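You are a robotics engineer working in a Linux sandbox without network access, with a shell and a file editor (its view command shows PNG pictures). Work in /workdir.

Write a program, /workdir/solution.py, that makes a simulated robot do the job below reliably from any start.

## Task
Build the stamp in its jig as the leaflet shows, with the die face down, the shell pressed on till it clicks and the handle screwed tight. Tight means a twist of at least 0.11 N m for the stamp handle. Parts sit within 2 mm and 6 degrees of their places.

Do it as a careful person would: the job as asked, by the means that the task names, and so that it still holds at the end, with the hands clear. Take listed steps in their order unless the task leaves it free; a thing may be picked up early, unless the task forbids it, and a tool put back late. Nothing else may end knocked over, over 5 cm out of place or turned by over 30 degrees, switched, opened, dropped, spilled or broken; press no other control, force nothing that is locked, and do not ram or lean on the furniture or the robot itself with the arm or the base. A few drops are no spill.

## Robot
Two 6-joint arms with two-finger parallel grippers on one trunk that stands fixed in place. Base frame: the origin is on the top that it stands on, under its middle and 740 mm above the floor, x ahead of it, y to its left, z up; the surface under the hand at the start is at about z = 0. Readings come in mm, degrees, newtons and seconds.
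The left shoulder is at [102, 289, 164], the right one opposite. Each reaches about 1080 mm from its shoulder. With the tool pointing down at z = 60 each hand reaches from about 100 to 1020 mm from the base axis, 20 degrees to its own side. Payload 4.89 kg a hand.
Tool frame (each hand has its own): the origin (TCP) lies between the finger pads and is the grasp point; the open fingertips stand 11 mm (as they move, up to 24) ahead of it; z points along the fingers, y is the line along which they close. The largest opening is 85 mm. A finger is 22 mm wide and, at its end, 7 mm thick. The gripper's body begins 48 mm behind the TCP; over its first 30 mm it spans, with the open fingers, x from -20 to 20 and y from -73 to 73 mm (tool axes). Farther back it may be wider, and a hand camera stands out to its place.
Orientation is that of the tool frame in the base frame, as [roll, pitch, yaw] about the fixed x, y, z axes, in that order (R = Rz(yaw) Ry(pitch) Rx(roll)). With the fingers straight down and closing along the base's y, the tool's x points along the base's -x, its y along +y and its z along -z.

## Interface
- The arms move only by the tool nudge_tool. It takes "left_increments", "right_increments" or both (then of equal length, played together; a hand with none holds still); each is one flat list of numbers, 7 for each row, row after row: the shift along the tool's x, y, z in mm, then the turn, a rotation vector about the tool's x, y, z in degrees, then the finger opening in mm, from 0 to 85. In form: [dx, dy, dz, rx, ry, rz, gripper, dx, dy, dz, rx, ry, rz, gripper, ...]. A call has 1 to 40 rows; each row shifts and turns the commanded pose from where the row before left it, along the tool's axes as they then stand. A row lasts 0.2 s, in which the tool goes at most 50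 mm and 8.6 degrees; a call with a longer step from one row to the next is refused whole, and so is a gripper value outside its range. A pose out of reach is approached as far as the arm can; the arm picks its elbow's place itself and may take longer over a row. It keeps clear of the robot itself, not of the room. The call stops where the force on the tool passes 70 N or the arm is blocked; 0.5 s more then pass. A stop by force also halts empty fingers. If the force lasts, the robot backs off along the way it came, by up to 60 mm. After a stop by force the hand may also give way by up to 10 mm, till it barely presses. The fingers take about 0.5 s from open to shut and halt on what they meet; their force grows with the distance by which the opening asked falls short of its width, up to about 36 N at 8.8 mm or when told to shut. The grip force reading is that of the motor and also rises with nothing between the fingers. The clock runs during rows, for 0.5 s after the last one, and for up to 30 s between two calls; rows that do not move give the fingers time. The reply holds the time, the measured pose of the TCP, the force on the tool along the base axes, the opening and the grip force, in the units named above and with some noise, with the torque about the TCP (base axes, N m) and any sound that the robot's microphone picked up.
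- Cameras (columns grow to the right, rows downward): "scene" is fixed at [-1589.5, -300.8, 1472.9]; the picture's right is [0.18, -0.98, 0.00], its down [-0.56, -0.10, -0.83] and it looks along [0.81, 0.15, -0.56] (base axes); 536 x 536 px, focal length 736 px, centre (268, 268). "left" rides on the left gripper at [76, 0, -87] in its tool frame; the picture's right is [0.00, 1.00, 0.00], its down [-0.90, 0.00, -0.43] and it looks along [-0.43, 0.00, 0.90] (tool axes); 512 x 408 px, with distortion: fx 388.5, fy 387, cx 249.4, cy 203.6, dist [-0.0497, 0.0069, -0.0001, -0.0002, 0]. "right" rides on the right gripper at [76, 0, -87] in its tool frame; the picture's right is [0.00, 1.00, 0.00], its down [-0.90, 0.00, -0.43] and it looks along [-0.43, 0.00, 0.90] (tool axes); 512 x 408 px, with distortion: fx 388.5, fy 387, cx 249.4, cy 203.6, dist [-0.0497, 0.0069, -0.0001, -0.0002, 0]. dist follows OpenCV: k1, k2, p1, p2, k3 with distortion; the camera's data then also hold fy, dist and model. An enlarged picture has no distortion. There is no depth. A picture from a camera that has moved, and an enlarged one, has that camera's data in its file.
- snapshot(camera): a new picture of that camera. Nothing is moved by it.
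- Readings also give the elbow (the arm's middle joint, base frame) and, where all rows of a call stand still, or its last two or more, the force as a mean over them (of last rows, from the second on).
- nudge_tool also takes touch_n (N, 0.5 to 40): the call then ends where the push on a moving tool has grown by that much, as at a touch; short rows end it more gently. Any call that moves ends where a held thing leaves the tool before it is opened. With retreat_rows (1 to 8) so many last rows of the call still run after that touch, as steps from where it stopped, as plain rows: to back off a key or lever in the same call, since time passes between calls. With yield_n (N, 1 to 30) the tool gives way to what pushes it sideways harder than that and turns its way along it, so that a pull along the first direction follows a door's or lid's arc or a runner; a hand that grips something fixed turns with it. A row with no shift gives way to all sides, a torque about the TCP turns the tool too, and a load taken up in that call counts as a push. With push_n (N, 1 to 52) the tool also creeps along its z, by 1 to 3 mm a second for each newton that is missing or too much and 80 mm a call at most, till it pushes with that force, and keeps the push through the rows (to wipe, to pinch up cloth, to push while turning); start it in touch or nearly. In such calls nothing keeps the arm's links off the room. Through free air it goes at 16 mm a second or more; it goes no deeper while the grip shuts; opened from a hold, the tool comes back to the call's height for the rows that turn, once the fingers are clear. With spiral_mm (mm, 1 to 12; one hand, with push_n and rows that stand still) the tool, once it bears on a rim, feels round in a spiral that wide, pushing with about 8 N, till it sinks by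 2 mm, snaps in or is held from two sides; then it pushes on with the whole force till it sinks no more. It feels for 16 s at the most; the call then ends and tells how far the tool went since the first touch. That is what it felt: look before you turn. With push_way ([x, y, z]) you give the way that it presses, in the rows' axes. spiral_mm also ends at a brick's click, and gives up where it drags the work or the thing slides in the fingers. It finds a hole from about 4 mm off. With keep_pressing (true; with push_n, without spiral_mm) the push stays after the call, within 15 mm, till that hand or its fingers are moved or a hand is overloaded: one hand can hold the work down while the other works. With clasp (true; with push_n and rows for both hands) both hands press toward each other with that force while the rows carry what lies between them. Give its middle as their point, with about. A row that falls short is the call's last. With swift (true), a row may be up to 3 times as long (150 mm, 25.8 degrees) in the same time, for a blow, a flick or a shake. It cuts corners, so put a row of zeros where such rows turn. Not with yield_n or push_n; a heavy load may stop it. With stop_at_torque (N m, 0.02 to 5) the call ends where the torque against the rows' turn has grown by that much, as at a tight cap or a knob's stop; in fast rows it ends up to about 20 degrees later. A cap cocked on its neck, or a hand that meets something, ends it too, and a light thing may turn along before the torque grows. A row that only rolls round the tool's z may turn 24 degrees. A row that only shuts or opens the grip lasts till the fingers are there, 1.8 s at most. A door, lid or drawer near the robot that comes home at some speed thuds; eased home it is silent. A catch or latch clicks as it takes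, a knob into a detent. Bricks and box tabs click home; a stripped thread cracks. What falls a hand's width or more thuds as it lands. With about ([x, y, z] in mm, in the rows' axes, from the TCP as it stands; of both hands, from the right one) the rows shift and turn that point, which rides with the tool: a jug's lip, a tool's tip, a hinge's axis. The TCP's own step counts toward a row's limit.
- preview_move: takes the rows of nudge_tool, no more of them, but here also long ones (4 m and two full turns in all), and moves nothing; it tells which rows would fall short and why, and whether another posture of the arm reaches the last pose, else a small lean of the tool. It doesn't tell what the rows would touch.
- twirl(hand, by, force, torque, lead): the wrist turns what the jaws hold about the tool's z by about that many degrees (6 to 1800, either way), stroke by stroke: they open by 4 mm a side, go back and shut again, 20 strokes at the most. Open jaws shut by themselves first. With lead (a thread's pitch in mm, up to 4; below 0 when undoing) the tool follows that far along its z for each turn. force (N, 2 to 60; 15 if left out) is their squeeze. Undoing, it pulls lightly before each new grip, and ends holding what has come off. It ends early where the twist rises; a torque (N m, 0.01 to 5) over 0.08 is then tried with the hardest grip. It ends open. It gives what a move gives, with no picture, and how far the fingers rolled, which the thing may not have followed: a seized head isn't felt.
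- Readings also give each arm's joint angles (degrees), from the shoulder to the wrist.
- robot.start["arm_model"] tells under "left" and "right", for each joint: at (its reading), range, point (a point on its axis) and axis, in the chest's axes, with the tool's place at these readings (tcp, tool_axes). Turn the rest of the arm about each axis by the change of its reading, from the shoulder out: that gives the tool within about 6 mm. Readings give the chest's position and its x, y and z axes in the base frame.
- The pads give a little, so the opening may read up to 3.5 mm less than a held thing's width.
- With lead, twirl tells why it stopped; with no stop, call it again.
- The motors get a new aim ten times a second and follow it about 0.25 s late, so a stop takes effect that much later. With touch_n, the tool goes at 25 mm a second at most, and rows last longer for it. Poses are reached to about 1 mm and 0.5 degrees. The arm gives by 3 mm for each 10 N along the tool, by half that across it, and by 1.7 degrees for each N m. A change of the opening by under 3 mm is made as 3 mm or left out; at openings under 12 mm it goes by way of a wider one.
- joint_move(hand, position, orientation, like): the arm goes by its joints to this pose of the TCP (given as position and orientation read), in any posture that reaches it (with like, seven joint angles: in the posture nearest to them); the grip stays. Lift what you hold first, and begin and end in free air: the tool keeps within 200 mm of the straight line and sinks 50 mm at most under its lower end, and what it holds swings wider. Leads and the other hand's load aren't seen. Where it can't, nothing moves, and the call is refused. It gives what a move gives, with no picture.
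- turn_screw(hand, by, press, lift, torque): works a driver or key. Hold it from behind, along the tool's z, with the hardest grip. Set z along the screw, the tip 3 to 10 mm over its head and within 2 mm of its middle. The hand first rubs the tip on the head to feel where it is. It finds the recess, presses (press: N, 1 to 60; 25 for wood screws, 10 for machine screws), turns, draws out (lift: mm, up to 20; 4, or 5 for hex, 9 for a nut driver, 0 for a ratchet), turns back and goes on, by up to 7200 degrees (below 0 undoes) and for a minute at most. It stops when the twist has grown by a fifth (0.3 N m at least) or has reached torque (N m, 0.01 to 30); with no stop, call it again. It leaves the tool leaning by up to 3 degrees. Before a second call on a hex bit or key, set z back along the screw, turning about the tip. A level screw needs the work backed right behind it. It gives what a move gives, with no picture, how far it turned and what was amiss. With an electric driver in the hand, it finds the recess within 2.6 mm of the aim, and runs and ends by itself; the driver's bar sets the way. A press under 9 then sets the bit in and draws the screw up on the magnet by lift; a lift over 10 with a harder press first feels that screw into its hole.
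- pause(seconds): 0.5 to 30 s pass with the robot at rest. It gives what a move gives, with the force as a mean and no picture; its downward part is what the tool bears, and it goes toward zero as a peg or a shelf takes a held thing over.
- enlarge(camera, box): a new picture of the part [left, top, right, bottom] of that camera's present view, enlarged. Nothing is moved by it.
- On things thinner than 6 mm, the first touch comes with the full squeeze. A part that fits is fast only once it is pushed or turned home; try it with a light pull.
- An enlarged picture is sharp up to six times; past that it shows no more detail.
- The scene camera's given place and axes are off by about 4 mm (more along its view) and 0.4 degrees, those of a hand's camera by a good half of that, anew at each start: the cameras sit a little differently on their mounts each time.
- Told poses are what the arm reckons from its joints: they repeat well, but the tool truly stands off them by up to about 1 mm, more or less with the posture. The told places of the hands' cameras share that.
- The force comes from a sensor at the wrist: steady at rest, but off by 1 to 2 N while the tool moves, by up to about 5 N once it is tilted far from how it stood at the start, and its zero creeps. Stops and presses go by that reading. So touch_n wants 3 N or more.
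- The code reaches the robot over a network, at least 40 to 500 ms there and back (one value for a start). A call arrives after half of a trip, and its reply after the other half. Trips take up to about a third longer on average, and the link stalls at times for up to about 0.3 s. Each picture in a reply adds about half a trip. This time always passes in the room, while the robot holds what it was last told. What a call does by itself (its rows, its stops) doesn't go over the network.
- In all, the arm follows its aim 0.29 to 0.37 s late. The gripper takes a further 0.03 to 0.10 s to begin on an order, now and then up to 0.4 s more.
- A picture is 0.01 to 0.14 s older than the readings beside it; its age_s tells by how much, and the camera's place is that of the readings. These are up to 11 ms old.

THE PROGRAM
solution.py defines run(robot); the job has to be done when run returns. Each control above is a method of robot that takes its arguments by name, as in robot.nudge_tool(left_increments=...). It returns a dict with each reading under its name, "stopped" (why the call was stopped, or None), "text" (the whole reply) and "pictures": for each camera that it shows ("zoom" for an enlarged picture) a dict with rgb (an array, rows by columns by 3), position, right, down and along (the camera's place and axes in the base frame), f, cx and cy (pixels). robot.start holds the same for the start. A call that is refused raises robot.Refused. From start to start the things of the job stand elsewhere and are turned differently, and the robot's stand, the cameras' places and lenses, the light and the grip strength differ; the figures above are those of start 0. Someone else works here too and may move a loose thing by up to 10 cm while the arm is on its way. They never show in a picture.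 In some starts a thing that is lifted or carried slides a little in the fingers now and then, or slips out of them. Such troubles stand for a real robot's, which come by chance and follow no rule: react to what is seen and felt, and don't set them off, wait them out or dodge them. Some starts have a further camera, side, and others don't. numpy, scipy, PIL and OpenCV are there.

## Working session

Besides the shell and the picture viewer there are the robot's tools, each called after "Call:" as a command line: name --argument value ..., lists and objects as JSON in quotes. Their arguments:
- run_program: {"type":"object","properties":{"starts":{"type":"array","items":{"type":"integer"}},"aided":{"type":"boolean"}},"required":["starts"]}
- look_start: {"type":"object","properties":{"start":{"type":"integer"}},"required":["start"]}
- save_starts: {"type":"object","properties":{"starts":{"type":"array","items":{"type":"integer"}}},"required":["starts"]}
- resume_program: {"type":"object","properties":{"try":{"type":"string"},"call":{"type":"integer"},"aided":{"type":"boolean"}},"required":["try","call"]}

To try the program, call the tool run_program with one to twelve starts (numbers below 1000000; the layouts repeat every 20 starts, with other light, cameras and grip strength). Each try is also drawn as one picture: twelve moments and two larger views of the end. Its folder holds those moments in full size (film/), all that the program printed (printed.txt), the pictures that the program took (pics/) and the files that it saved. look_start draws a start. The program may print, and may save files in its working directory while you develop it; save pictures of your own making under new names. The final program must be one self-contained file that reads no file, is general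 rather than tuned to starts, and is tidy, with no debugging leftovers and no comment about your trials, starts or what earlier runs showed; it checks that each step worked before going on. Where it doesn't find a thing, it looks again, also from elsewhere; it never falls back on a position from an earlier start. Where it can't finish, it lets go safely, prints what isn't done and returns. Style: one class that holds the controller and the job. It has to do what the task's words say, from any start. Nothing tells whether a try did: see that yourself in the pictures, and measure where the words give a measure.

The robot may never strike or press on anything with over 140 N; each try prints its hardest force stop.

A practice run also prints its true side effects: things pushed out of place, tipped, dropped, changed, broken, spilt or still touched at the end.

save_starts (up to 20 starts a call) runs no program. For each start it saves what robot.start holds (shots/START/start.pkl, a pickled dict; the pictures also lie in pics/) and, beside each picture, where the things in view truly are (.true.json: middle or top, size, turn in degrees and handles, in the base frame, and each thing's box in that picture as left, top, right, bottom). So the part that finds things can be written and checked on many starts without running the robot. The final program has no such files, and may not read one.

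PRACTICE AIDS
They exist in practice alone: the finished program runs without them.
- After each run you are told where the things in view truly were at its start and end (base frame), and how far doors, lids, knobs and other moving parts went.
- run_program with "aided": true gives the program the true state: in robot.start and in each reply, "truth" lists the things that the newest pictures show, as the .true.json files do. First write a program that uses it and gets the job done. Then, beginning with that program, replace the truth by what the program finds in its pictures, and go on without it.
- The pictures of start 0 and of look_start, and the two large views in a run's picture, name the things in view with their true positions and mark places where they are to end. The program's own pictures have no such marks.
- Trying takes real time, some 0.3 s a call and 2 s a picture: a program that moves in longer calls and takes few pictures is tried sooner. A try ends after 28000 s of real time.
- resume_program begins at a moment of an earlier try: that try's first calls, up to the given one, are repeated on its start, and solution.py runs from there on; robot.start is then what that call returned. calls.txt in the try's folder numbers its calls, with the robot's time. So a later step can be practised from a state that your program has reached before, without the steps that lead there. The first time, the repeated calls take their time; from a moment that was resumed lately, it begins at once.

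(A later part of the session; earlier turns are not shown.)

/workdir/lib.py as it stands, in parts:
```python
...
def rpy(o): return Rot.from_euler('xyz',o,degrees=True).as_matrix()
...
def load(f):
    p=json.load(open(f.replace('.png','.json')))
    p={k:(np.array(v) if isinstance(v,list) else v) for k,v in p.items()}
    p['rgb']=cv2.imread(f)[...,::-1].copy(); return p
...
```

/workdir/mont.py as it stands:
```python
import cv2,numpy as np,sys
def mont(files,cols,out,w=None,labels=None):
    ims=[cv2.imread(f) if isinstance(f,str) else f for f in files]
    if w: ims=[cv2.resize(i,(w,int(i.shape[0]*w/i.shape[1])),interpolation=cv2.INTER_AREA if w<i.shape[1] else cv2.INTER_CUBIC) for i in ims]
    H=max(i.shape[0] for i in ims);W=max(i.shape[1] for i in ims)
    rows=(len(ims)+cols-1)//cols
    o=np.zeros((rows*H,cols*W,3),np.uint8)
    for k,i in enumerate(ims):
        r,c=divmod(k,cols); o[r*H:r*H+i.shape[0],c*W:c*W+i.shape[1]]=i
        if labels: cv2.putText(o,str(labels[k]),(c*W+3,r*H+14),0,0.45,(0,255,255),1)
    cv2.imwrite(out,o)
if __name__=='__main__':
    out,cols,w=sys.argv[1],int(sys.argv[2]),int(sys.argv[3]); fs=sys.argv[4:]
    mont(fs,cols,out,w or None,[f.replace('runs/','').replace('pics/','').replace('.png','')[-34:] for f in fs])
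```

View /workdir/pics/m1.png

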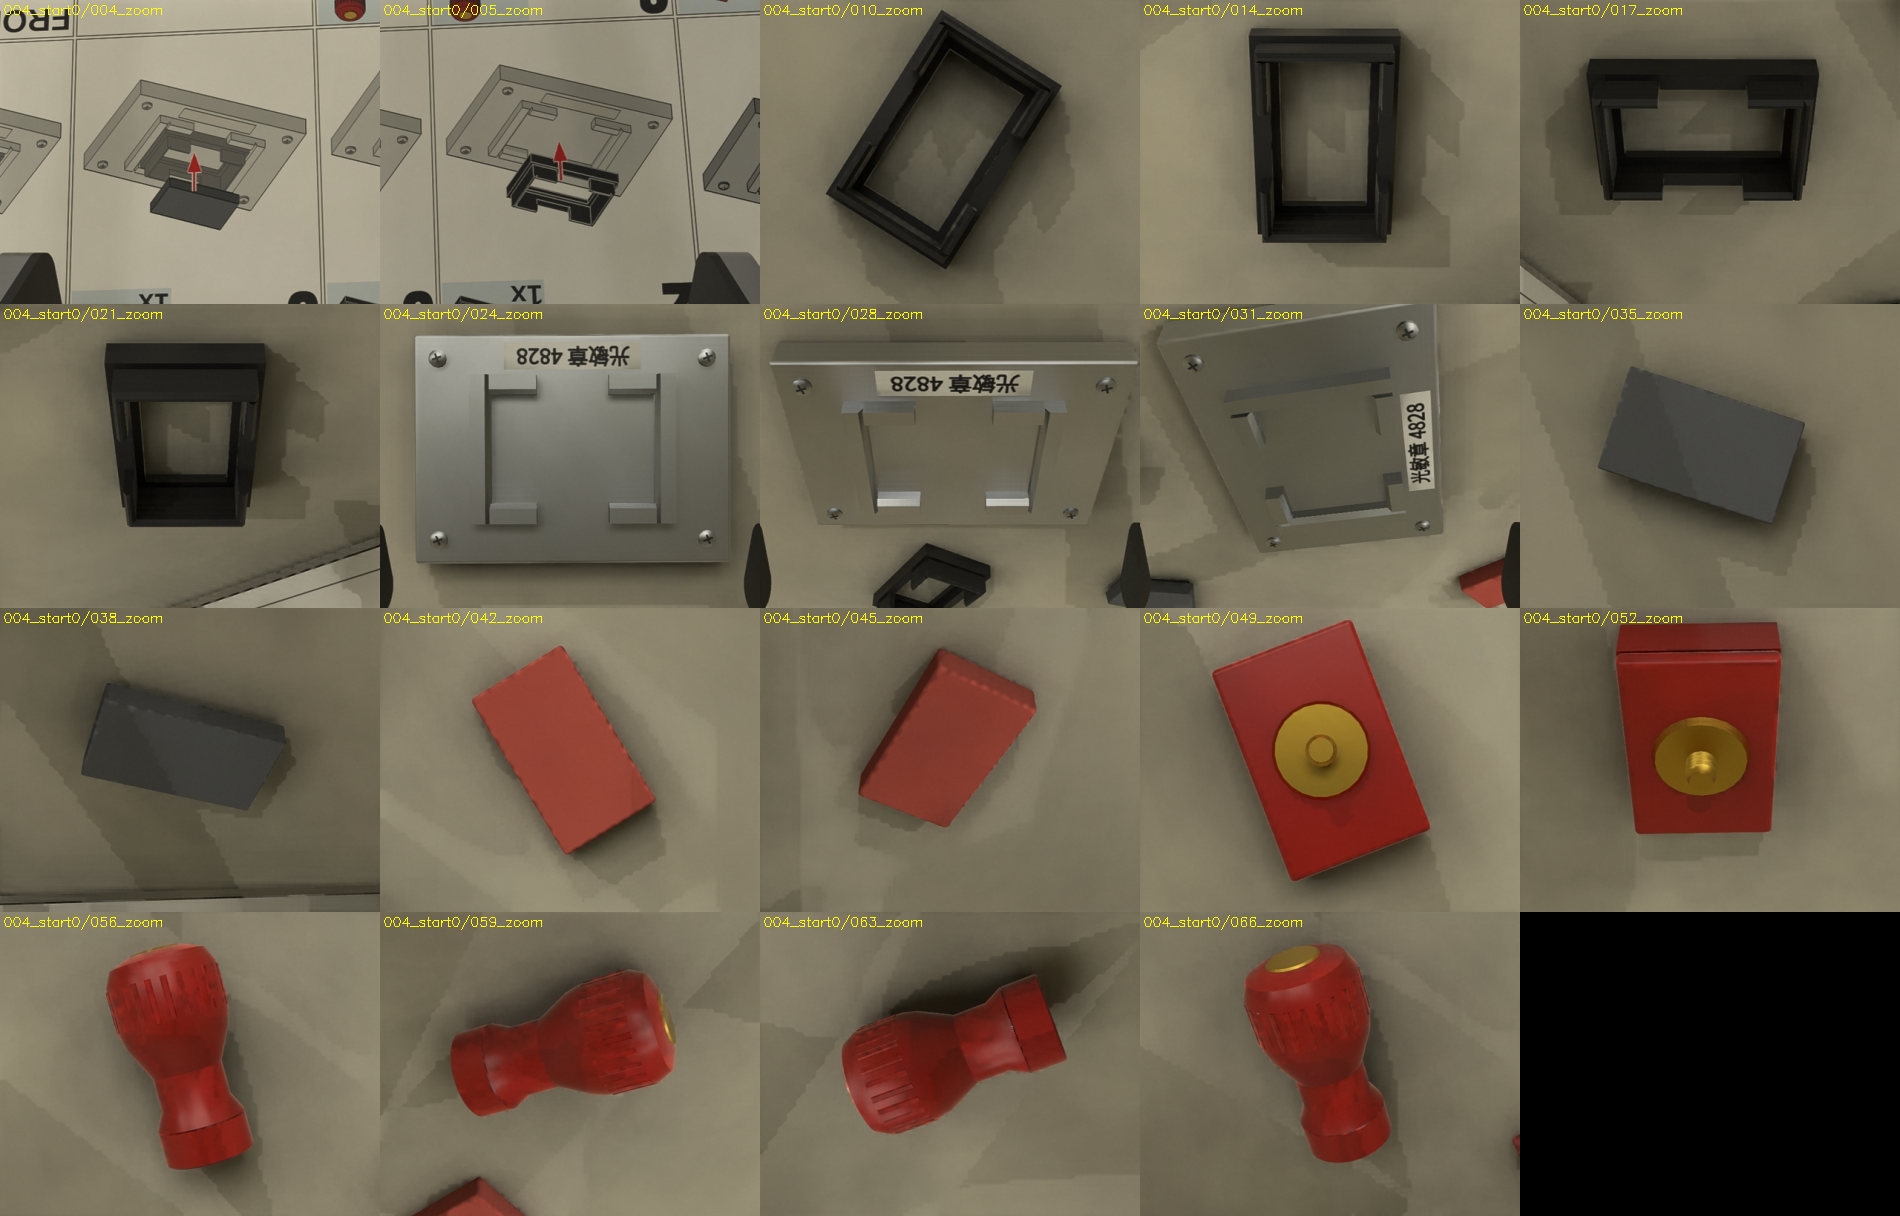

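View /workdir/pics/m2.png

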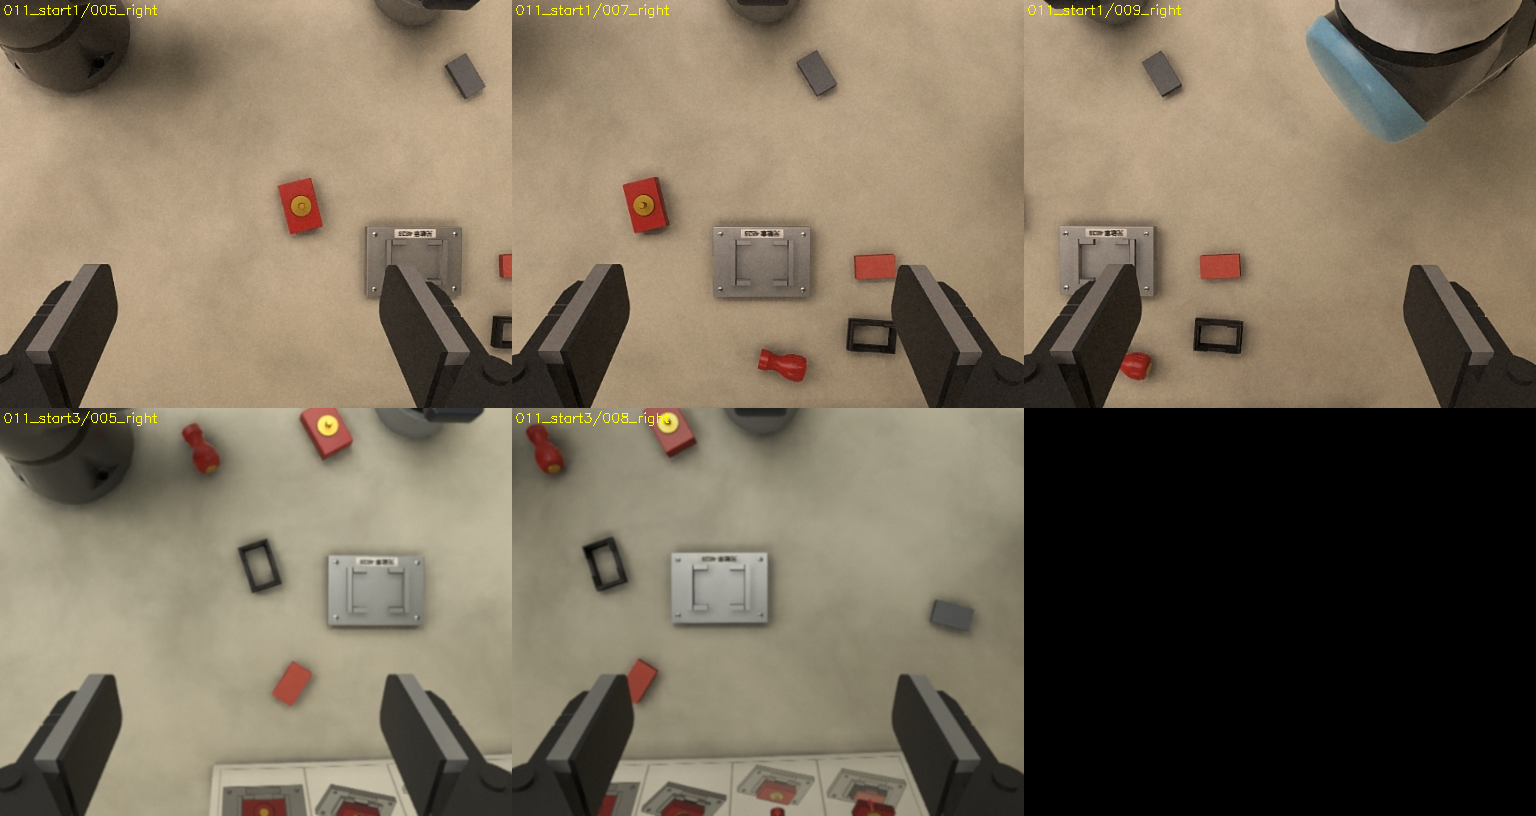

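```bash
cd /workdir && cat runs/011_start1/solution.py; echo ------; cat runs/009_start0/solution.py; echo -----; cat tab.py; python tab.py | cut -c1-230; cat runs/004_start0/pics/024_zoom.json; python -c "
import cv2,scipy,numpy;print(cv2.__version__,scipy.__version__,numpy.__version__);print(cv2.imread('runs/004_start0/pics/024_zoom.png').shape)"
```

```text
import sys; sys.path.insert(0,'/workdir')
from lib import *
def run(robot):
    b=B(robot)
    def both(pl,pr):
        n=10
        b.call('nudge_tool',left_increments=b.rows('left',pl,down(0),n=n),right_increments=b.rows('right',pr,down(0),n=n))
    both(b.pose('left')[0]*[1,1,0]+[0,0,400],b.pose('right')[0]*[1,1,0]+[0,0,400])
    b.go('left',[420,520,420],down(0),step=45)
    T={}
    for y in (-200,0,200):
        p,R=viewpose([270,y,0],470,0,-25)
        b.go('right',p,R,hold=2,step=45)
        r=robot.snapshot(camera='right')
        for t in r['truth']: T[t['name']]=t
    b.go('right',[330,0,300],down(0),step=45)
    def test(h):
        s=1 if h=='right' else -1
        for n,t in T.items():
            if not('stamp' in n or 'felt' in n): continue
            P=np.array(t['centre'][:2]+[0.]); d=P[:2]-[60,-420*s]
            j1=np.degrees(np.arctan2(d[1],d[0])-s*np.arcsin(min(1,127/np.linalg.norm(d))))
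            out=[]
            for k in range(4):
                yaw=(t['yaw']+90*k-j1+180)%360-180+j1
                save=b.last; rows=[]
                for p,R in (([330,0,150],down(yaw/2)),(P+[0,0,110],down(yaw)),(P+[0,0,25],down(yaw))):
                    rows+=b.rows(h,p,R,n=1); b.last=dict(b.last); b.last[h+'_position']=p; b.last[h+'_orientation']=Rot.from_matrix(R).as_euler('xyz',degrees=True)
                b.last=save
                x=robot.preview_move(**{h+'_increments':rows})['text']
                out.append(f"{yaw:.0f}:"+('ok' if x.startswith('every') else x.replace('\n',' ')[:170]))
            print(h,n,t['centre'][:2],f'j1={j1:.0f}',out)
    test('right')
    b.go('right',[420,-520,420],down(0),step=45); b.go('left',[330,0,300],down(0),step=45)
    test('left')
    p,R=viewpose([200,-100,0],470,0,-25)
    b.go('left',p,R,hold=2,step=45); robot.snapshot(camera='left')
------
import sys; sys.path.insert(0,'/workdir')
from lib import *
def run(robot):
    b=B(robot); h='right'; b.g[h]=20
    J=np.array([290.8,49.2,0]); S=np.array([330,-90,0.])
    R=down(-90,-60)
    b.go(h,S+[0,0,100]-R[:,2]*16,R,hold=2)
    b.zoom(h,S+[0,0,85],50)
    b.go(h,S+[0,0,58]-R[:,2]*16,R,step=15,hold=1)
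    b.go(h,S+[0,0,34]-R[:,2]*16,R,step=2,touch_n=3)
    b.zoom(h,S+[0,0,30],50)
    b.rel(h,[0,0,0],g=55,hold=3)
    b.rel(h,-R[:,2]*45,n=3,hold=1)
    z=b.zoom(h,S+[0,0,30],50)
    b.go(h,S+[0,0,130],down(-90),hold=1); b.go(h,S+[0,0,120],down(0),hold=1)
    b.zoom(h,S+[0,0,40],50)
    t=[t for t in robot.snapshot(camera=h)['truth'] if 'handle' in t['name']][0]; print(t)
    P=np.array(t['centre'][:2]+[0])+[.2,-1.2,0]
    b.go(h,P+[0,0,90],down(0),hold=1); b.go(h,P+[0,0,58],down(0),step=15,hold=1)
    b.rel(h,[0,0,0],g=20,hold=3)
    b.go(h,P+[0,0,125],down(0),step=20); b.fine(h,J+[0,0,115],down(0))
    b.zoom(h,J+[0,0,65],50)
    b.go(h,J+[0,0,85],down(0),step=2,touch_n=4)
    b.zoom(h,J+[0,0,60],50)
    for i in range(2): b.rel(h,[0,0,-1.5],n=2,hold=2)
    for i in range(3):
        r=b.call('twirl',hand=h,by=360,force=15,torque=0.16,lead=1.5); b.show(h,r)
        b.zoom(h,J+[0,0,60],50)
-----
import pickle,json,glob
for s in range(20):
    d=pickle.load(open(f'shots/{s}/start.pkl','rb'))
    th={}
    for f in glob.glob(f'shots/{s}/pics/*.true.json'):
        for t in json.load(open(f))['things']:
            th[t['name']+str(t['centre'])]=t
    print('==',s,'L',d['left_position'],'R',d['right_position'],'chest',d['chest position'], 'scene',d['pictures']['scene']['position'],d['pictures']['scene']['f'], list(d['pictures']))
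    print('   '+' | '.join(f"{t['name'].replace('stamp ','')[:8]} {[int(v) for v in t['centre']]} y{int(t['yaw'])} t{t['tilt']}" for k,t in sorted(th.items()) if 'pack' not in k))
    print('   sizes', set((t['name'],tuple(t['size'])) for t in th.values()) if s in (0,1,7) else '')
== 0 L [569.7, 443.2, 299.9] R [558.3, -56.6, 276.3] chest [-0.1, -0.0, 164.0] scene [-1589.5  -300.8  1472.9] 736.3 ['scene', 'right', 'left']
   ink felt [212, 164, 5] y-149 t0 | leaflet [571, 75, 133] y-87 t0 | die [400, 161, 5] y-108 t0 | frame [397, 38, 8] y-32 t0 | handle [164, 83, 14] y84 t85 | shell [213, -141, 14] y-159 t0
   sizes {('stamp die', (48.0, 28.0, 10.0)), ('ink felt', (48.0, 28.0, 9.0)), ('stamp shell', (60.0, 40.0, 27.0)), ('stamp handle', (30.0, 30.0, 56.0)), ('leaflet', (420.0, 193.0, 265.0)), ('pack of photo paper', (110.0, 160.0, 26
== 1 L [614.3, 430.3, 330.4] R [532.4, -176.4, 278.7] chest [-0.1, -0.2, 164.0] scene [-102.   -14.6  839.7] 211.9 ['scene', 'right', 'left', 'side']
   ink felt [346, 136, 5] y-87 t0 | leaflet [630, 107, 133] y-88 t0 | die [114, 65, 5] y-149 t0 | frame [431, 134, 8] y-94 t0 | handle [463, 25, 14] y-35 t85 | shell [273, -138, 14] y-166 t0
   sizes {('stamp die', (48.0, 28.0, 10.0)), ('ink felt', (48.0, 28.0, 9.0)), ('stamp shell', (60.0, 40.0, 27.0)), ('stamp handle', (30.0, 30.0, 56.0)), ('leaflet', (420.0, 193.0, 265.0)), ('pack of photo paper', (110.0, 160.0, 26
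== 2 L [524.2, 199.8, 258.6] R [664.4, -317.8, 277.0] chest [0.0, 0.1, 164.1] scene [-100.     4.5  840. ] 215.0 ['scene', 'right', 'left', 'side']
   box of l [700, -550, 31] y-97 t0 | ink felt [295, 175, 5] y61 t0 | leaflet [635, -72, 133] y-86 t0 | die [219, 137, 5] y-94 t0 | frame [364, -183, 8] y-37 t0 | handle [223, -155, 14] y115 t85 | shell [206, 12, 14] y-12 t0
   sizes 
== 3 L [474.9, 1.0, 267.9] R [557.7, -510.1, 305.3] chest [-0.1, 0.1, 164.1] scene [-101.7   -7.4  837.1] 205.8 ['scene', 'right', 'left']
   box of l [600, -600, 31] y-97 t0 | ink felt [354, -150, 5] y-32 t0 | leaflet [544, -32, 133] y-88 t0 | die [274, 231, 5] y75 t0 | frame [211, -190, 8] y18 t0 | handle [72, -261, 14] y-84 t85 | shell [45, -110, 14] y-151 t0
   sizes 
== 4 L [519.0, 212.7, 290.7] R [520.7, -208.5, 336.9] chest [-0.1, -0.1, 164.1] scene [-93.7   2.9 845.6] 203.7 ['scene', 'right', 'left', 'side']
   ink felt [202, 210, 5] y-12 t0 | leaflet [626, 32, 133] y-86 t0 | die [418, -46, 5] y-133 t0 | frame [230, 94, 8] y131 t0 | handle [322, -245, 14] y172 t85 | shell [222, -88, 14] y-59 t0
   sizes 
== 5 L [502.6, 249.6, 325.0] R [540.9, -150.9, 272.9] chest [0.2, 0.1, 164.1] scene [-102.7    4.7  837.9] 253.4 ['scene', 'right', 'left', 'side']
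   ink felt [336, 142, 5] y155 t0 | leaflet [607, -75, 133] y-95 t0 | die [174, 46, 5] y-138 t0 | frame [128, 130, 8] y-45 t0 | handle [325, -167, 14] y134 t85 | shell [146, -47, 14] y97 t0
   sizes 
== 6 L [534.9, 167.8, 280.4] R [623.9, -406.6, 265.8] chest [0.1, 0.0, 163.9] scene [-3216.    -24.4   714.2] 277.8 ['scene', 'right', 'left', 'side']
   box of l [650, -550, 31] y-97 t0 | ink felt [131, 84, 5] y-154 t0 | leaflet [592, -63, 133] y-99 t0 | die [377, 198, 5] y-58 t0 | frame [270, -147, 8] y179 t0 | handle [381, -222, 14] y33 t85 | shell [392, -59, 14] y-168 t0
   sizes 
== 7 L [518.2, 475.9, 329.9] R [558.2, -57.9, 348.8] chest [-0.1, 0.0, 164.1] scene [-95.   10.9 845.1] 276.5 ['scene', 'right', 'left', 'side']
   ink felt [437, 344, 5] y114 t0 | leaflet [633, 218, 133] y-80 t0 | die [313, 197, 5] y-15 t0 | frame [293, -92, 8] y-22 t0 | handle [362, -110, 14] y170 t85 | shell [404, 208, 14] y-130 t0
   sizes {('stamp die', (48.0, 28.0, 10.0)), ('ink felt', (48.0, 28.0, 9.0)), ('stamp shell', (60.0, 40.0, 27.0)), ('stamp handle', (30.0, 30.0, 56.0)), ('leaflet', (420.0, 193.0, 265.0)), ('pack of photo paper', (110.0, 160.0, 26
== 8 L [597.2, 290.1, 291.1] R [597.9, -246.7, 317.5] chest [0.1, 0.0, 164.1] scene [-2706.8  -274.7  1125.9] 284.2 ['scene', 'right', 'left', 'side']
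   ink felt [326, 143, 5] y154 t0 | leaflet [638, -168, 133] y-90 t0 | die [382, 69, 5] y-30 t0 | frame [287, 76, 8] y-22 t0 | handle [262, -160, 14] y-12 t85 | shell [466, 17, 14] y171 t0
   sizes 
== 9 L [489.3, 273.9, 304.6] R [547.2, -266.8, 278.9] chest [-0.0, 0.2, 164.0] scene [-2455.    146.9  1379.6] 224.9 ['scene', 'right', 'left', 'side']
   box of l [700, -550, 31] y-97 t0 | ink felt [467, 110, 5] y-78 t0 | leaflet [648, 33, 133] y-90 t0 | die [185, 45, 5] y167 t0 | frame [337, 129, 8] y-83 t0 | handle [235, -47, 14] y-82 t85 | shell [370, -154, 14] y-42 t0
   sizes 
== 10 L [556.4, 73.0, 328.4] R [599.2, -468.3, 272.7] chest [0.1, 0.0, 164.0] scene [-1.036e+02  5.000e-01  8.370e+02] 259.4 ['scene', 'right', 'left']
   box of l [700, -650, 31] y-97 t0 | ink felt [220, 219, 5] y6 t0 | leaflet [605, -134, 133] y-85 t0 | die [472, 160, 5] y12 t0 | frame [312, -225, 8] y-56 t0 | handle [395, -274, 14] y-30 t85 | shell [221, -193, 14] y121 t0
   sizes 
== 11 L [493.8, 266.4, 346.6] R [551.7, -101.9, 307.3] chest [-0.1, -0.1, 163.9] scene [-2661.3   177.   1218.5] 224.9 ['scene', 'right', 'left']
   leaflet [503, -134, 133] y-91 t0 | die [414, 315, 5] y-33 t0
   sizes 
== 12 L [557.5, 61.6, 306.8] R [519.0, -314.6, 294.1] chest [-0.1, 0.0, 163.9] scene [-98.1 -13.8 842.9] 211.4 ['scene', 'right', 'left', 'side']
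   ink felt [394, -246, 5] y-114 t0 | leaflet [647, -2, 133] y-94 t0 | die [291, 12, 5] y-141 t0 | frame [288, 120, 8] y-146 t0 | handle [420, -43, 14] y-125 t85 | shell [228, -190, 14] y-145 t0
   sizes 
== 13 L [557.5, 67.6, 336.7] R [545.5, -376.6, 330.9] chest [0.1, 0.1, 164.0] scene [-102.2  -26.   842.8] 266.9 ['scene', 'right', 'left']
   box of l [650, -600, 31] y-97 t0 | ink felt [344, -204, 5] y-38 t0 | leaflet [610, -91, 133] y-91 t0 | die [160, -40, 5] y32 t0 | frame [169, 67, 8] y95 t0 | handle [436, -88, 14] y-124 t85 | shell [207, -145, 14] y-37 t0
   sizes 
== 14 L [705.6, 347.1, 246.0] R [606.1, -191.3, 294.5] chest [-0.0, 0.0, 163.9] scene [ -108.4 -1625.2   757. ] 736.3 ['scene', 'right', 'left', 'side']
   ink felt [243, 304, 5] y-9 t0 | leaflet [641, -117, 133] y-85 t0 | die [238, 66, 5] y71 t0 | frame [470, 98, 8] y113 t0 | handle [307, -117, 14] y-164 t85 | shell [471, -72, 14] y-43 t0
   sizes 
== 15 L [599.6, 21.7, 294.8] R [540.4, -500.1, 329.0] chest [-0.1, 0.1, 164.0] scene [-100.7  -22.2  842.7] 262.9 ['scene', 'right', 'left', 'side']
   box of l [600, -650, 31] y-97 t0 | ink felt [304, -190, 5] y17 t0 | leaflet [514, -130, 133] y-92 t0 | die [179, 76, 5] y-39 t0 | frame [354, 30, 8] y-160 t0 | handle [111, -52, 14] y150 t85 | shell [238, -261, 14] y78 t0
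   sizes 
== 16 L [521.6, 207.3, 344.1] R [542.6, -261.5, 303.4] chest [0.1, -0.0, 164.0] scene [-103.7    2.9  837.1] 241.9 ['scene', 'right', 'left', 'side']
   box of l [650, -600, 31] y-97 t0 | ink felt [271, 107, 5] y-32 t0 | leaflet [557, -138, 133] y-98 t0 | die [436, 160, 5] y90 t0 | frame [138, 52, 8] y-71 t0 | handle [216, -166, 14] y96 t85 | shell [383, -89, 14] y-67 t0
   sizes 
== 17 L [640.9, 90.8, 250.6] R [680.7, -412.8, 247.6] chest [0.2, 0.1, 163.9] scene [-2723.2  -158.8  1603.6] 259.2 ['scene', 'right', 'left']
   box of l [700, -550, 31] y-97 t0 | leaflet [615, -51, 133] y-106 t0
   sizes 
== 18 L [548.2, 118.7, 277.3] R [576.2, -390.4, 280.6] chest [0.1, -0.2, 164.0] scene [-95.2   3.9 844.1] 231.8 ['scene', 'right', 'left', 'side']
   box of l [700, -550, 31] y-97 t0 | ink felt [395, -126, 5] y-38 t0 | leaflet [586, -3, 133] y-87 t0 | die [363, 229, 5] y127 t0 | frame [266, 71, 8] y-22 t0 | handle [239, -133, 14] y11 t85 | shell [419, -268, 14] y-33 t0
   sizes 
== 19 L [598.4, 311.9, 304.6] R [535.3, -166.4, 297.8] chest [-0.1, -0.0, 164.0] scene [ -267.7 -1518.   1170.7] 736.3 ['scene', 'right', 'left', 'side']
   ink felt [473, 7, 5] y136 t0 | leaflet [648, -105, 133] y-84 t0 | die [294, 357, 5] y-14 t0 | frame [199, -54, 8] y31 t0 | handle [334, -204, 14] y36 t85 | shell [418, 151, 14] y13 t0
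   sizes 
{"position": [289.5, 46.9, 198.8], "right": [0.0035, 1.0, 0.0024], "down": [1.0, -0.0035, 0.0049], "along": [0.0049, 0.0024, -1.0], "f": 687.4, "cx": 257.4, "cy": 207.6, "age_s": 0.095}4.12.0 1.16.1 2.3.5
(410, 512, 3)
```

```bash
cd /workdir && python mont.py pics/m1.png 5 380 $(ls runs/00[579]_start0/pics/*zoom.png | head -25); ls runs/00[5789]_start0/pics/*zoom.png | wc -l; python - <<'E'
import pickle,numpy as np
from lib import *
for s in range(20):
    d=pickle.load(open(f'shots/{s}/start.pkl','rb'))
    o=[]
    for h in('left','right'):
        p=d['pictures'][h];R=rpy(d[h+'_orientation'])
        o.append((R.T@(np.array(p['position'])-d[h+'_position'])).round(1).tolist()+(R.T@p['along']).round(3).tolist()+[p['f'],p['cx'],p['cy'],p['rgb'].shape[:2]])
    print(s,o[1],d['left_position'],d['right_position'],d['left_orientation'][2],d['right_orientation'][2])
print(d.keys(), d['pictures']['left'].keys())
E
```

```text
44
0 [75.1, -0.4, -87.0, -0.43, -0.0, 0.903, 388.5, 249.4, 203.6, (408, 512)] [569.7, 443.2, 299.9] [558.3, -56.6, 276.3] 180.0 180.0
1 [74.6, -0.7, -87.4, -0.43, -0.001, 0.903, 388.5, 249.4, 203.6, (408, 512)] [614.3, 430.3, 330.4] [532.4, -176.4, 278.7] -180.0 -180.0
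2 [74.5, -0.1, -87.3, -0.43, -0.0, 0.903, 388.5, 249.4, 203.6, (408, 512)] [524.2, 199.8, 258.6] [664.4, -317.8, 277.0] -180.0 -179.9
3 [76.6, 0.4, -87.3, -0.43, 0.0, 0.903, 388.5, 249.4, 203.6, (408, 512)] [474.9, 1.0, 267.9] [557.7, -510.1, 305.3] 180.0 179.9
4 [76.8, 0.0, -87.3, -0.43, -0.001, 0.903, 388.5, 249.4, 203.6, (408, 512)] [519.0, 212.7, 290.7] [520.7, -208.5, 336.9] 180.0 179.9
5 [74.4, 0.2, -87.2, -0.43, -0.0, 0.903, 388.5, 249.4, 203.6, (408, 512)] [502.6, 249.6, 325.0] [540.9, -150.9, 272.9] 180.0 179.9
6 [75.4, -1.3, -87.3, -0.43, 0.001, 0.903, 388.5, 249.4, 203.6, (408, 512)] [534.9, 167.8, 280.4] [623.9, -406.6, 265.8] -180.0 179.9
7 [75.9, -1.1, -87.4, -0.43, 0.0, 0.903, 388.5, 249.4, 203.6, (408, 512)] [518.2, 475.9, 329.9] [558.2, -57.9, 348.8] -179.9 180.0
8 [76.7, -0.7, -87.1, -0.429, 0.001, 0.903, 388.5, 249.4, 203.6, (408, 512)] [597.2, 290.1, 291.1] [597.9, -246.7, 317.5] 180.0 179.9
9 [76.2, 0.5, -87.0, -0.431, -0.001, 0.902, 388.5, 249.4, 203.6, (408, 512)] [489.3, 273.9, 304.6] [547.2, -266.8, 278.9] 180.0 180.0
10 [76.4, -0.0, -87.3, -0.431, 0.001, 0.902, 388.5, 249.4, 203.6, (408, 512)] [556.4, 73.0, 328.4] [599.2, -468.3, 272.7] 179.9 179.9
11 [75.0, 1.0, -87.1, -0.432, -0.001, 0.902, 388.5, 249.4, 203.6, (408, 512)] [493.8, 266.4, 346.6] [551.7, -101.9, 307.3] -180.0 -180.0
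12 [76.4, -0.7, -86.9, -0.43, 0.0, 0.903, 388.5, 249.4, 203.6, (408, 512)] [557.5, 61.6, 306.8] [519.0, -314.6, 294.1] -180.0 -180.0
13 [75.9, 1.1, -87.3, -0.43, -0.0, 0.903, 388.5, 249.4, 203.6, (408, 512)] [557.5, 67.6, 336.7] [545.5, -376.6, 330.9] 180.0 180.0
14 [76.6, 0.4, -87.4, -0.431, -0.001, 0.902, 388.5, 249.4, 203.6, (408, 512)] [705.6, 347.1, 246.0] [606.1, -191.3, 294.5] 180.0 -180.0
15 [74.6, -0.2, -87.0, -0.431, 0.002, 0.902, 388.5, 249.4, 203.6, (408, 512)] [599.6, 21.7, 294.8] [540.4, -500.1, 329.0] -180.0 180.0
16 [76.0, -0.6, -87.1, -0.43, -0.0, 0.903, 388.5, 249.4, 203.6, (408, 512)] [521.6, 207.3, 344.1] [542.6, -261.5, 303.4] -180.0 -180.0
17 [74.6, -0.3, -87.1, -0.429, 0.003, 0.903, 388.5, 249.4, 203.6, (408, 512)] [640.9, 90.8, 250.6] [680.7, -412.8, 247.6] -180.0 179.9
18 [76.7, 0.3, -87.0, -0.43, -0.0, 0.903, 388.5, 249.4, 203.6, (408, 512)] [548.2, 118.7, 277.3] [576.2, -390.4, 280.6] -180.0 180.0
19 [76.4, -0.7, -87.3, -0.431, -0.0, 0.902, 388.5, 249.4, 203.6, (408, 512)] [598.4, 311.9, 304.6] [535.3, -166.4, 297.8] 179.9 179.9
dict_keys(['stopped', 'text', 'time', 'left_position', 'left_orientation', 'left_contact_force', 'left_ft_torque', 'left_grip_width', 'left_gripper_force', 'left_joint angles', 'left_elbow', 'right_position', 'right_orientation', 'right_contact_force', 'right_ft_torque', 'right_grip_width', 'right_gripper_force', 'right_joint angles', 'right_elbow', 'chest position', 'chest axes', 'pictures', 'arm_model']) dict_keys(['position', 'right', 'down', 'along', 'f', 'cx', 'cy', 'fy', 'dist', 'model', 'age_s', 'rgb'])
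```

View /workdir/pics/m1.png

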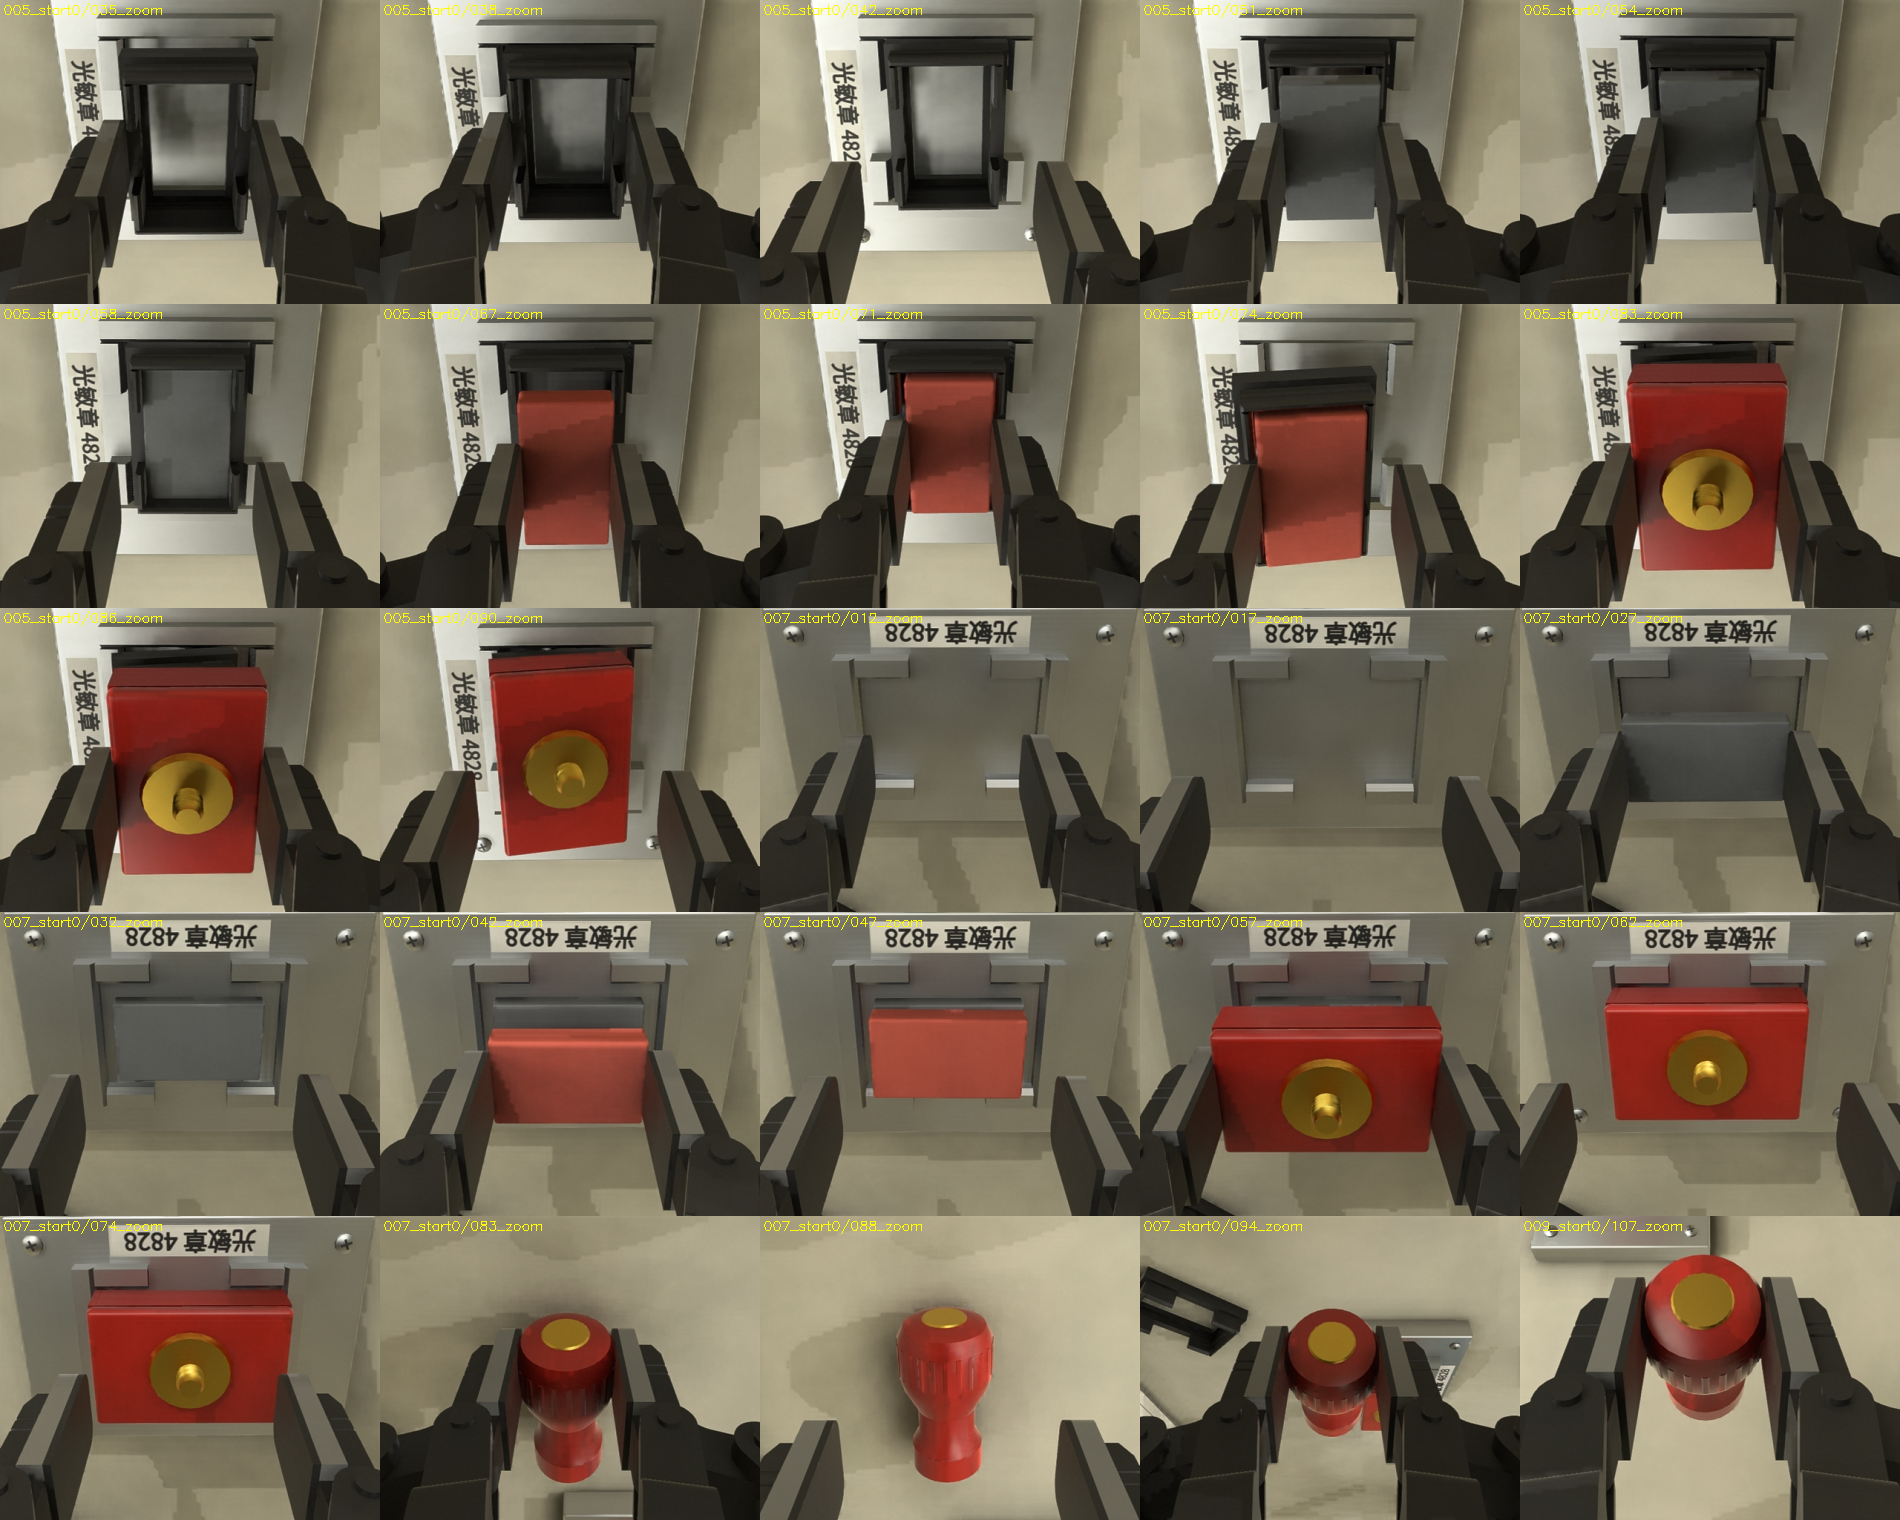

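```bash
cd /workdir && cat runs/010_start0/solution.py | head -50; cat runs/012_start0/solution.py | head -50; head -c 2500 runs/009_start0/printed.txt
```

```text
import sys; sys.path.insert(0,'/workdir')
from lib import *
def run(robot):
    b=B(robot); h='right'; b.g[h]=44
    J=np.array([290.8,49.2,0])
    for t in (0.16,0.16,0.16,0.22,0.3,0.45,0.7):
        r=b.call('twirl',hand=h,by=360,force=15,torque=t,lead=1.25); print(t); b.show(h,r)
        print([(k,v) for k,v in r.items() if not k.startswith(('left','right','chest','text','truth'))])
    b.zoom(h,J+[0,0,60],50)
import sys; sys.path.insert(0,'/workdir')
from lib import *
def run(robot):
    b=B(robot); b.show=lambda h,r: (r['stopped'] or 'reach' in r['text']) and print('!!',r['stopped'],r['text'][-300:])
    n=10
    b.call('nudge_tool',left_increments=b.rows('left',b.pose('left')[0]*[1,1,0]+[0,0,400],down(0),n=n),right_increments=b.rows('right',b.pose('right')[0]*[1,1,0]+[0,0,400],down(0),n=n))
    def park(j):
        a=np.radians(j); return [60+220*np.cos(a)+127*np.sin(a),420+220*np.sin(a)-127*np.cos(a),670]
    b.go('left',[400,420,600],down(0),step=45)
    b.go('right',[330,0,200],down(45),step=45)
    h='right'; out=open('log.txt','w')
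    def row(y):
        line=''
        for x in range(40,480,50):
            P=np.array([x,y,0.]); d=P[:2]-[60,-420]
            j1=np.degrees(np.arctan2(d[1],d[0])-np.arcsin(min(1,127/np.linalg.norm(d))))
            c=''
            for k in (-135,-45,45,135):
                yaw=j1+k; save=b.last; rows=[]
                for p,R in ((P+[0,0,110],down(yaw)),(P+[0,0,22],down(yaw))):
                    rows+=b.rows(h,p,R,n=1); b.last=dict(b.last); b.last[h+'_position']=p; b.last[h+'_orientation']=Rot.from_matrix(R).as_euler('xyz',degrees=True)
                b.last=save
                t=robot.preview_move(**{h+'_increments':rows})['text']
                c+='#' if t.startswith('every') else 'o' if 'other arm' in t else 'b' if 'body' in t else '.'
            line+=c+' '
        print('%5d'%y,line,file=out)
    last=0
    for j in (-30,10,50,90):
        for a in np.linspace(last,j,3)[1:]: b.go('left',park(a),down(a),step=45)
        last=j
        print('park',j,b.last['left_joint angles'],b.last['left_elbow'],file=out)
        for y in (400,350,300,250,200,150): row(y)
    for y in (100,50,0,-50,-100,-150,-200,-250,-300,-350): row(y)
    robot.snapshot(camera='scene'); out.close()
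right t 133.3 [329.0, -103.5, 108.2] [-179.8, -59.9, 89.6] F [3.9, 0.1, 2.1] T [-0.31, 0.3, 0.47] w 29.1 29.4  
   cam in tool [ 75.6   0.7 -87.3] [('stamp frame', [291.0, 51.0, 20.0], -90.0, 0), ('stamp die', [290.0, 51.0, 17.0], -90.0, 0), ('ink felt', [224.0, 147.0, 5.0], -166.0, 0), ('stamp shell', [291.0, 51.0, 33.0], 90.0, 0), ('stamp handle', [329.0, -88.0, 85.0], -79.0, 1)]
right t 135.1 [330.4, -103.2, 66.1] [-179.5, -60.2, 89.5] F [4.1, -0.5, 3.2] T [-0.4, 0.3, 0.5] w 29.1 29.6  
right t 137.8 [330.4, -103.7, 51.5] [179.7, -60.3, 90.7] F [4.1, -0.1, 3.7] T [-0.44, 0.3, 0.5] w 29.1 29.6 STOP ["stopped in row 10 (right hand): the force on the tool changed by as much as was asked; the commanded pose now lies on the row's line, as far along as the tool got"]
   cam in tool [ 75.6   0.6 -87.4] [('stamp frame', [291.0, 51.0, 20.0], -90.0, 0), ('stamp die', [290.0, 51.0, 17.0], -90.0, 0), ('ink felt', [224.0, 147.0, 5.0], -166.0, 0), ('stamp shell', [291.0, 51.0, 33.0], 90.0, 0), ('stamp handle', [331.0, -88.0, 28.0], -78.0, 2)]
right t 139.7 [330.4, -103.7, 51.5] [179.7, -60.3, 90.7] F [3.9, 0.0, 3.3] T [-0.44, 0.28, 0.47] w 55.2 0.1  
right t 141.3 [329.6, -142.6, 74.5] [179.6, -59.9, 90.3] F [4.0, 0.1, 2.3] T [-0.33, 0.3, 0.46] w 55.2 0.2  
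   cam in tool [ 75.5   0.9 -87.6] [('stamp frame', [291.0, 51.0, 20.0], -90.0, 0), ('stamp die', [290.0, 51.0, 17.0], -90.0, 0), ('ink felt', [224.0, 147.0, 5.0], -166.0, 0), ('stamp shell', [291.0, 51.0, 33.0], 90.0, 0), ('stamp handle', [331.0, -87.0, 28.0], -78.0, 0)]
right t 144.0 [330.4, -89.7, 130.0] [180.0, -0.1, 90.0] F [1.0, -0.2, 0.0] T [0.02, 0.12, -0.02] w 55.2 0.0  
right t 147.4 [331.1, -90.5, 120.0] [-179.7, -0.1, -179.9] F [1.1, 0.2, 0.2] T [-0.05, 0.15, 0.0] w 55.2 0.2  
   cam in tool [ 75.   -0.4 -87.3] [('stamp frame', [291.0, 51.0, 20.0], -90.0, 0), ('stamp die', [290.0, 51.0, 17.0], -90.0, 0), ('ink felt', [224.0, 147.0, 5.0], -166.0, 0), ('stamp shell', [291.0, 51.0, 33.0], 90.0, 0), ('stamp handle', [331.0, -87.0, 28.0], -78.0, 0)]
{'name': 'stamp handle', 'centre': [331.0, -87.0, 28.0], 'size': [30.0, 30.0, 56.0], 'yaw': -78.0, 'tilt': 0, 'foot_top_z': [0.0, 56.0]}
right t 149.0 [330.9, -87.2, 90.2] [179.8, -0.2, -179.9] F [1.3, 0.2, 0.0] T [-0.04, 0.16, 0.01] w 55.2 0.1  
right t 150.5 [331.2, -88.9, 58.1] [-179.8, 0.4, -179.9] F [1.2, -0.1, 0.3] T [0.0, 0.14, 0.01] w 55.2 0.0  
right t 152.3 [331.2, -88.9, 58.3] [-179.9, 0.4, -179.9] F [0.8, 0.2, 0.7] T [-0.06, 0.11, 0.0] w 29.7 35.3  
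```

```bash
cd /workdir && cat > base.py <<'E'
import cv2
import numpy as np
from scipy.spatial.transform import Rotation

UP = np.array([0.0, 0.0, 1.0])
SIDE = {"left": 1, "right": -1}
OTHER = {"left": "right", "right": "left"}
class Base:
    def __init__(self, robot):
        self.robot = robot
        self.state = robot.start
        self.hand = "right"
        self.opening = {"left": 85.0, "right": 85.0}
        self.swing = {"left": None, "right": None}
        self.heard = ""
        self.camera = {}
        for hand in SIDE:
            picture, (place, axes) = robot.start["pictures"][hand], self.tool(hand)
            self.camera[hand] = dict(picture, position=(picture["position"] - place) @ axes,
                axes=np.array([picture[k] for k in ("right", "down", "along")]) @ axes)
    @staticmethod
    def turn(axis, degrees):
        return Rotation.from_euler(axis, degrees, degrees=True).as_matrix()
    def attitude(self, yaw, pitch=0.0):
        return self.turn("z", yaw) @ self.turn("y", 180 - pitch)
    def read(self, name, hand=None):
        return np.array(self.state[f"{hand or self.hand}_{name}"], float)
    def tool(self, hand=None):
        return self.read("position", hand), self.turn("xyz", self.read("orientation", hand))
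    def bearing(self, hand=None):
        axes, joints = self.tool(hand)[1], self.read("joint angles", hand)
        yaw = np.degrees(np.arctan2(-axes[0, 1], axes[1, 1]))
        yaw += 360 * round((joints[0] - joints[-1] - yaw) / 360)
        return yaw, np.degrees(np.arctan2(axes[2, 0], -axes[2, 2]) * -1) * -1
    def call(self, control, **arguments):
        self.state = getattr(self.robot, control)(**arguments)
        self.heard += str(self.state.get("heard") or "")
        return self.state
    def rows(self, stops, hand, step=45.0, arc=8.0):
        place, axes = self.tool(hand)
        last, rows = np.r_[place, self.bearing(hand)], []
        for stop in stops:
            way = np.asarray(stop, float) - last
            count = int(max(np.linalg.norm(way[:3]) / step, np.linalg.norm(way[3:]) / arc)) + 1
            for point in np.linspace(last, last + way, count + 1)[1:]:
                aim = self.attitude(*point[3:])
                rows.append([*(point[:3] - place) @ axes, *Rotation.from_matrix(axes.T @ aim).as_rotvec(degrees=True), self.opening[hand]])
                place, axes = point[:3], aim
            last = last + way
        return rows
    def play(self, rows, hand, **options):
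        for first in range(0, len(rows), 40):
            self.call("nudge_tool", **{hand + "_increments": np.ravel(rows[first:first + 40]).tolist()}, **options)
            if self.state["stopped"]:
                return False
        return True
    def move(self, *stops, hand=None, step=45.0, rest=2):
        hand = hand or self.hand
        return self.play(self.rows(stops, hand, step) + [[0] * 6 + [self.opening[hand]]] * rest, hand)
    def reaches(self, *stops):
        rows = self.rows(stops, self.hand, 400, 60)
        return self.robot.preview_move(**{self.hand + "_increments": np.ravel(rows).tolist()})["text"].startswith("every row")
    def parking(self, hand, swing):
        radius = 220 if swing <= 90 else 190
        x, y, _ = self.turn("z", swing) @ (radius, -127, 0) + (60, 420, 0)
        return x, SIDE[hand] * y, 670, SIDE[hand] * swing, 0
    def swing_to(self, hand, swing):
        start = self.swing[hand]
        stops = [(400, SIDE[hand] * 420, 600, 0, 0)] if start is None else []
        stops += [self.parking(hand, a) for a in np.linspace(start or 0, swing or 0, 6)[1:]]
        if swing is None:
            stops += [(400, SIDE[hand] * 420, 600, 0, 0), (320, 0, 350, 0, 0)]
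        self.move(*stops, hand=hand)
        self.swing[hand] = swing
    def view(self, centre=None, half=None):
        camera, (place, axes) = self.camera[self.hand], self.tool()
        view = dict(camera, position=place + axes @ camera["position"], axes=camera["axes"] @ axes.T)
        if centre is None:
            picture = self.robot.snapshot(camera=self.hand)["pictures"][self.hand]
        else:
            d=(np.array(centre)-view['position'])@view['axes'].T
            u,v=d[:2]/d[2]*view['f']+(view['cx'],view['cy'])
            size = half * view["f"] / d[2]
            box = np.clip([u - size, v - size, u + size, v + size], 0, camera["rgb"].shape[1::-1] * 2)
            picture = self.robot.enlarge(camera=self.hand, box=[int(b) for b in box])["pictures"]["zoom"]
        return dict(picture, position=view["position"], axes=view["axes"], tool=(place,axes), width=float(self.read('grip_width')))
E
cat > solution.py <<'E'
import sys,pickle; sys.path.insert(0,'/workdir')
from base import *
def run(robot):
    b=Base(robot); data=[]; T={}
    snap,enl=robot.snapshot,robot.enlarge
    class W:
        def __getattr__(s,k):
            f=getattr(robot,k)
            if k not in('snapshot','enlarge'): return f
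            def g(**a):
                r=f(**a)
                for t in r.get('truth',[]): T[t['name']]=t
                return r
            return g
    b.robot=W()
    def keep(tag,v):
        v={k:x for k,x in v.items()}; data.append((tag,v,dict(T)))
    for h in SIDE:
        p=b.tool(h)[0]; b.move((p[0],p[1],400,0,0),hand=h,rest=0)
    b.swing_to('left',90)
    for y in(-200,0,200):
        b.move((302,y,359,0,-25)); keep('survey',b.view())
        print(b.bearing())
    for y in(150,-150):
        b.move((300,y,330,0,-8)); keep('survey',b.view())
    # rough jig: blue blob
    v=data[1][1]; L=np.log(cv2.GaussianBlur(v['rgb'].astype(np.float32),(0,0),1.5)+5)
    bl=L[...,2]-(L[...,0]+L[...,1])/2; bl-=np.median(bl)
    s=cv2.blur(np.clip(bl,0,.1),(97,70)); s[:190]=0; s[:,:150]=0; s[:,350:]=0; s[290:]=0
    r,c=np.unravel_index(s.argmax(),s.shape)
    d=np.array([(c-v['cx'])/v['f'],(r-v['cy'])/v['f'],1])@v['axes']; J=v['position']+d*(12-v['position'][2])/d[2]
    print('jig',J)
    b.move((J[0],J[1],200,0,0))
    for yaw in(-90,0,90,180):
        b.move((J[0],J[1],100,yaw,0)); keep('jig',b.view(J,72))
    b.move((J[0],J[1],110,0,0))
    for n,t in list(T.items()):
        if not('stamp' in n or 'felt' in n): continue
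        P=np.array(t['centre'],float); k=np.random.randint(2)
        yaw=(t['yaw']+90*k+90)%180-90
        stop=(P[0],P[1],P[2]+80,yaw,0)
        if not b.reaches(stop): print('no reach',n,P); continue
        b.move((P[0],P[1],110,yaw,0),stop); keep(n,b.view(P,48))
        b.move((J[0],J[1],110,0,0),rest=0)
    pickle.dump(data,open('data.pkl','wb'))
E
```

```text
(no output)
```

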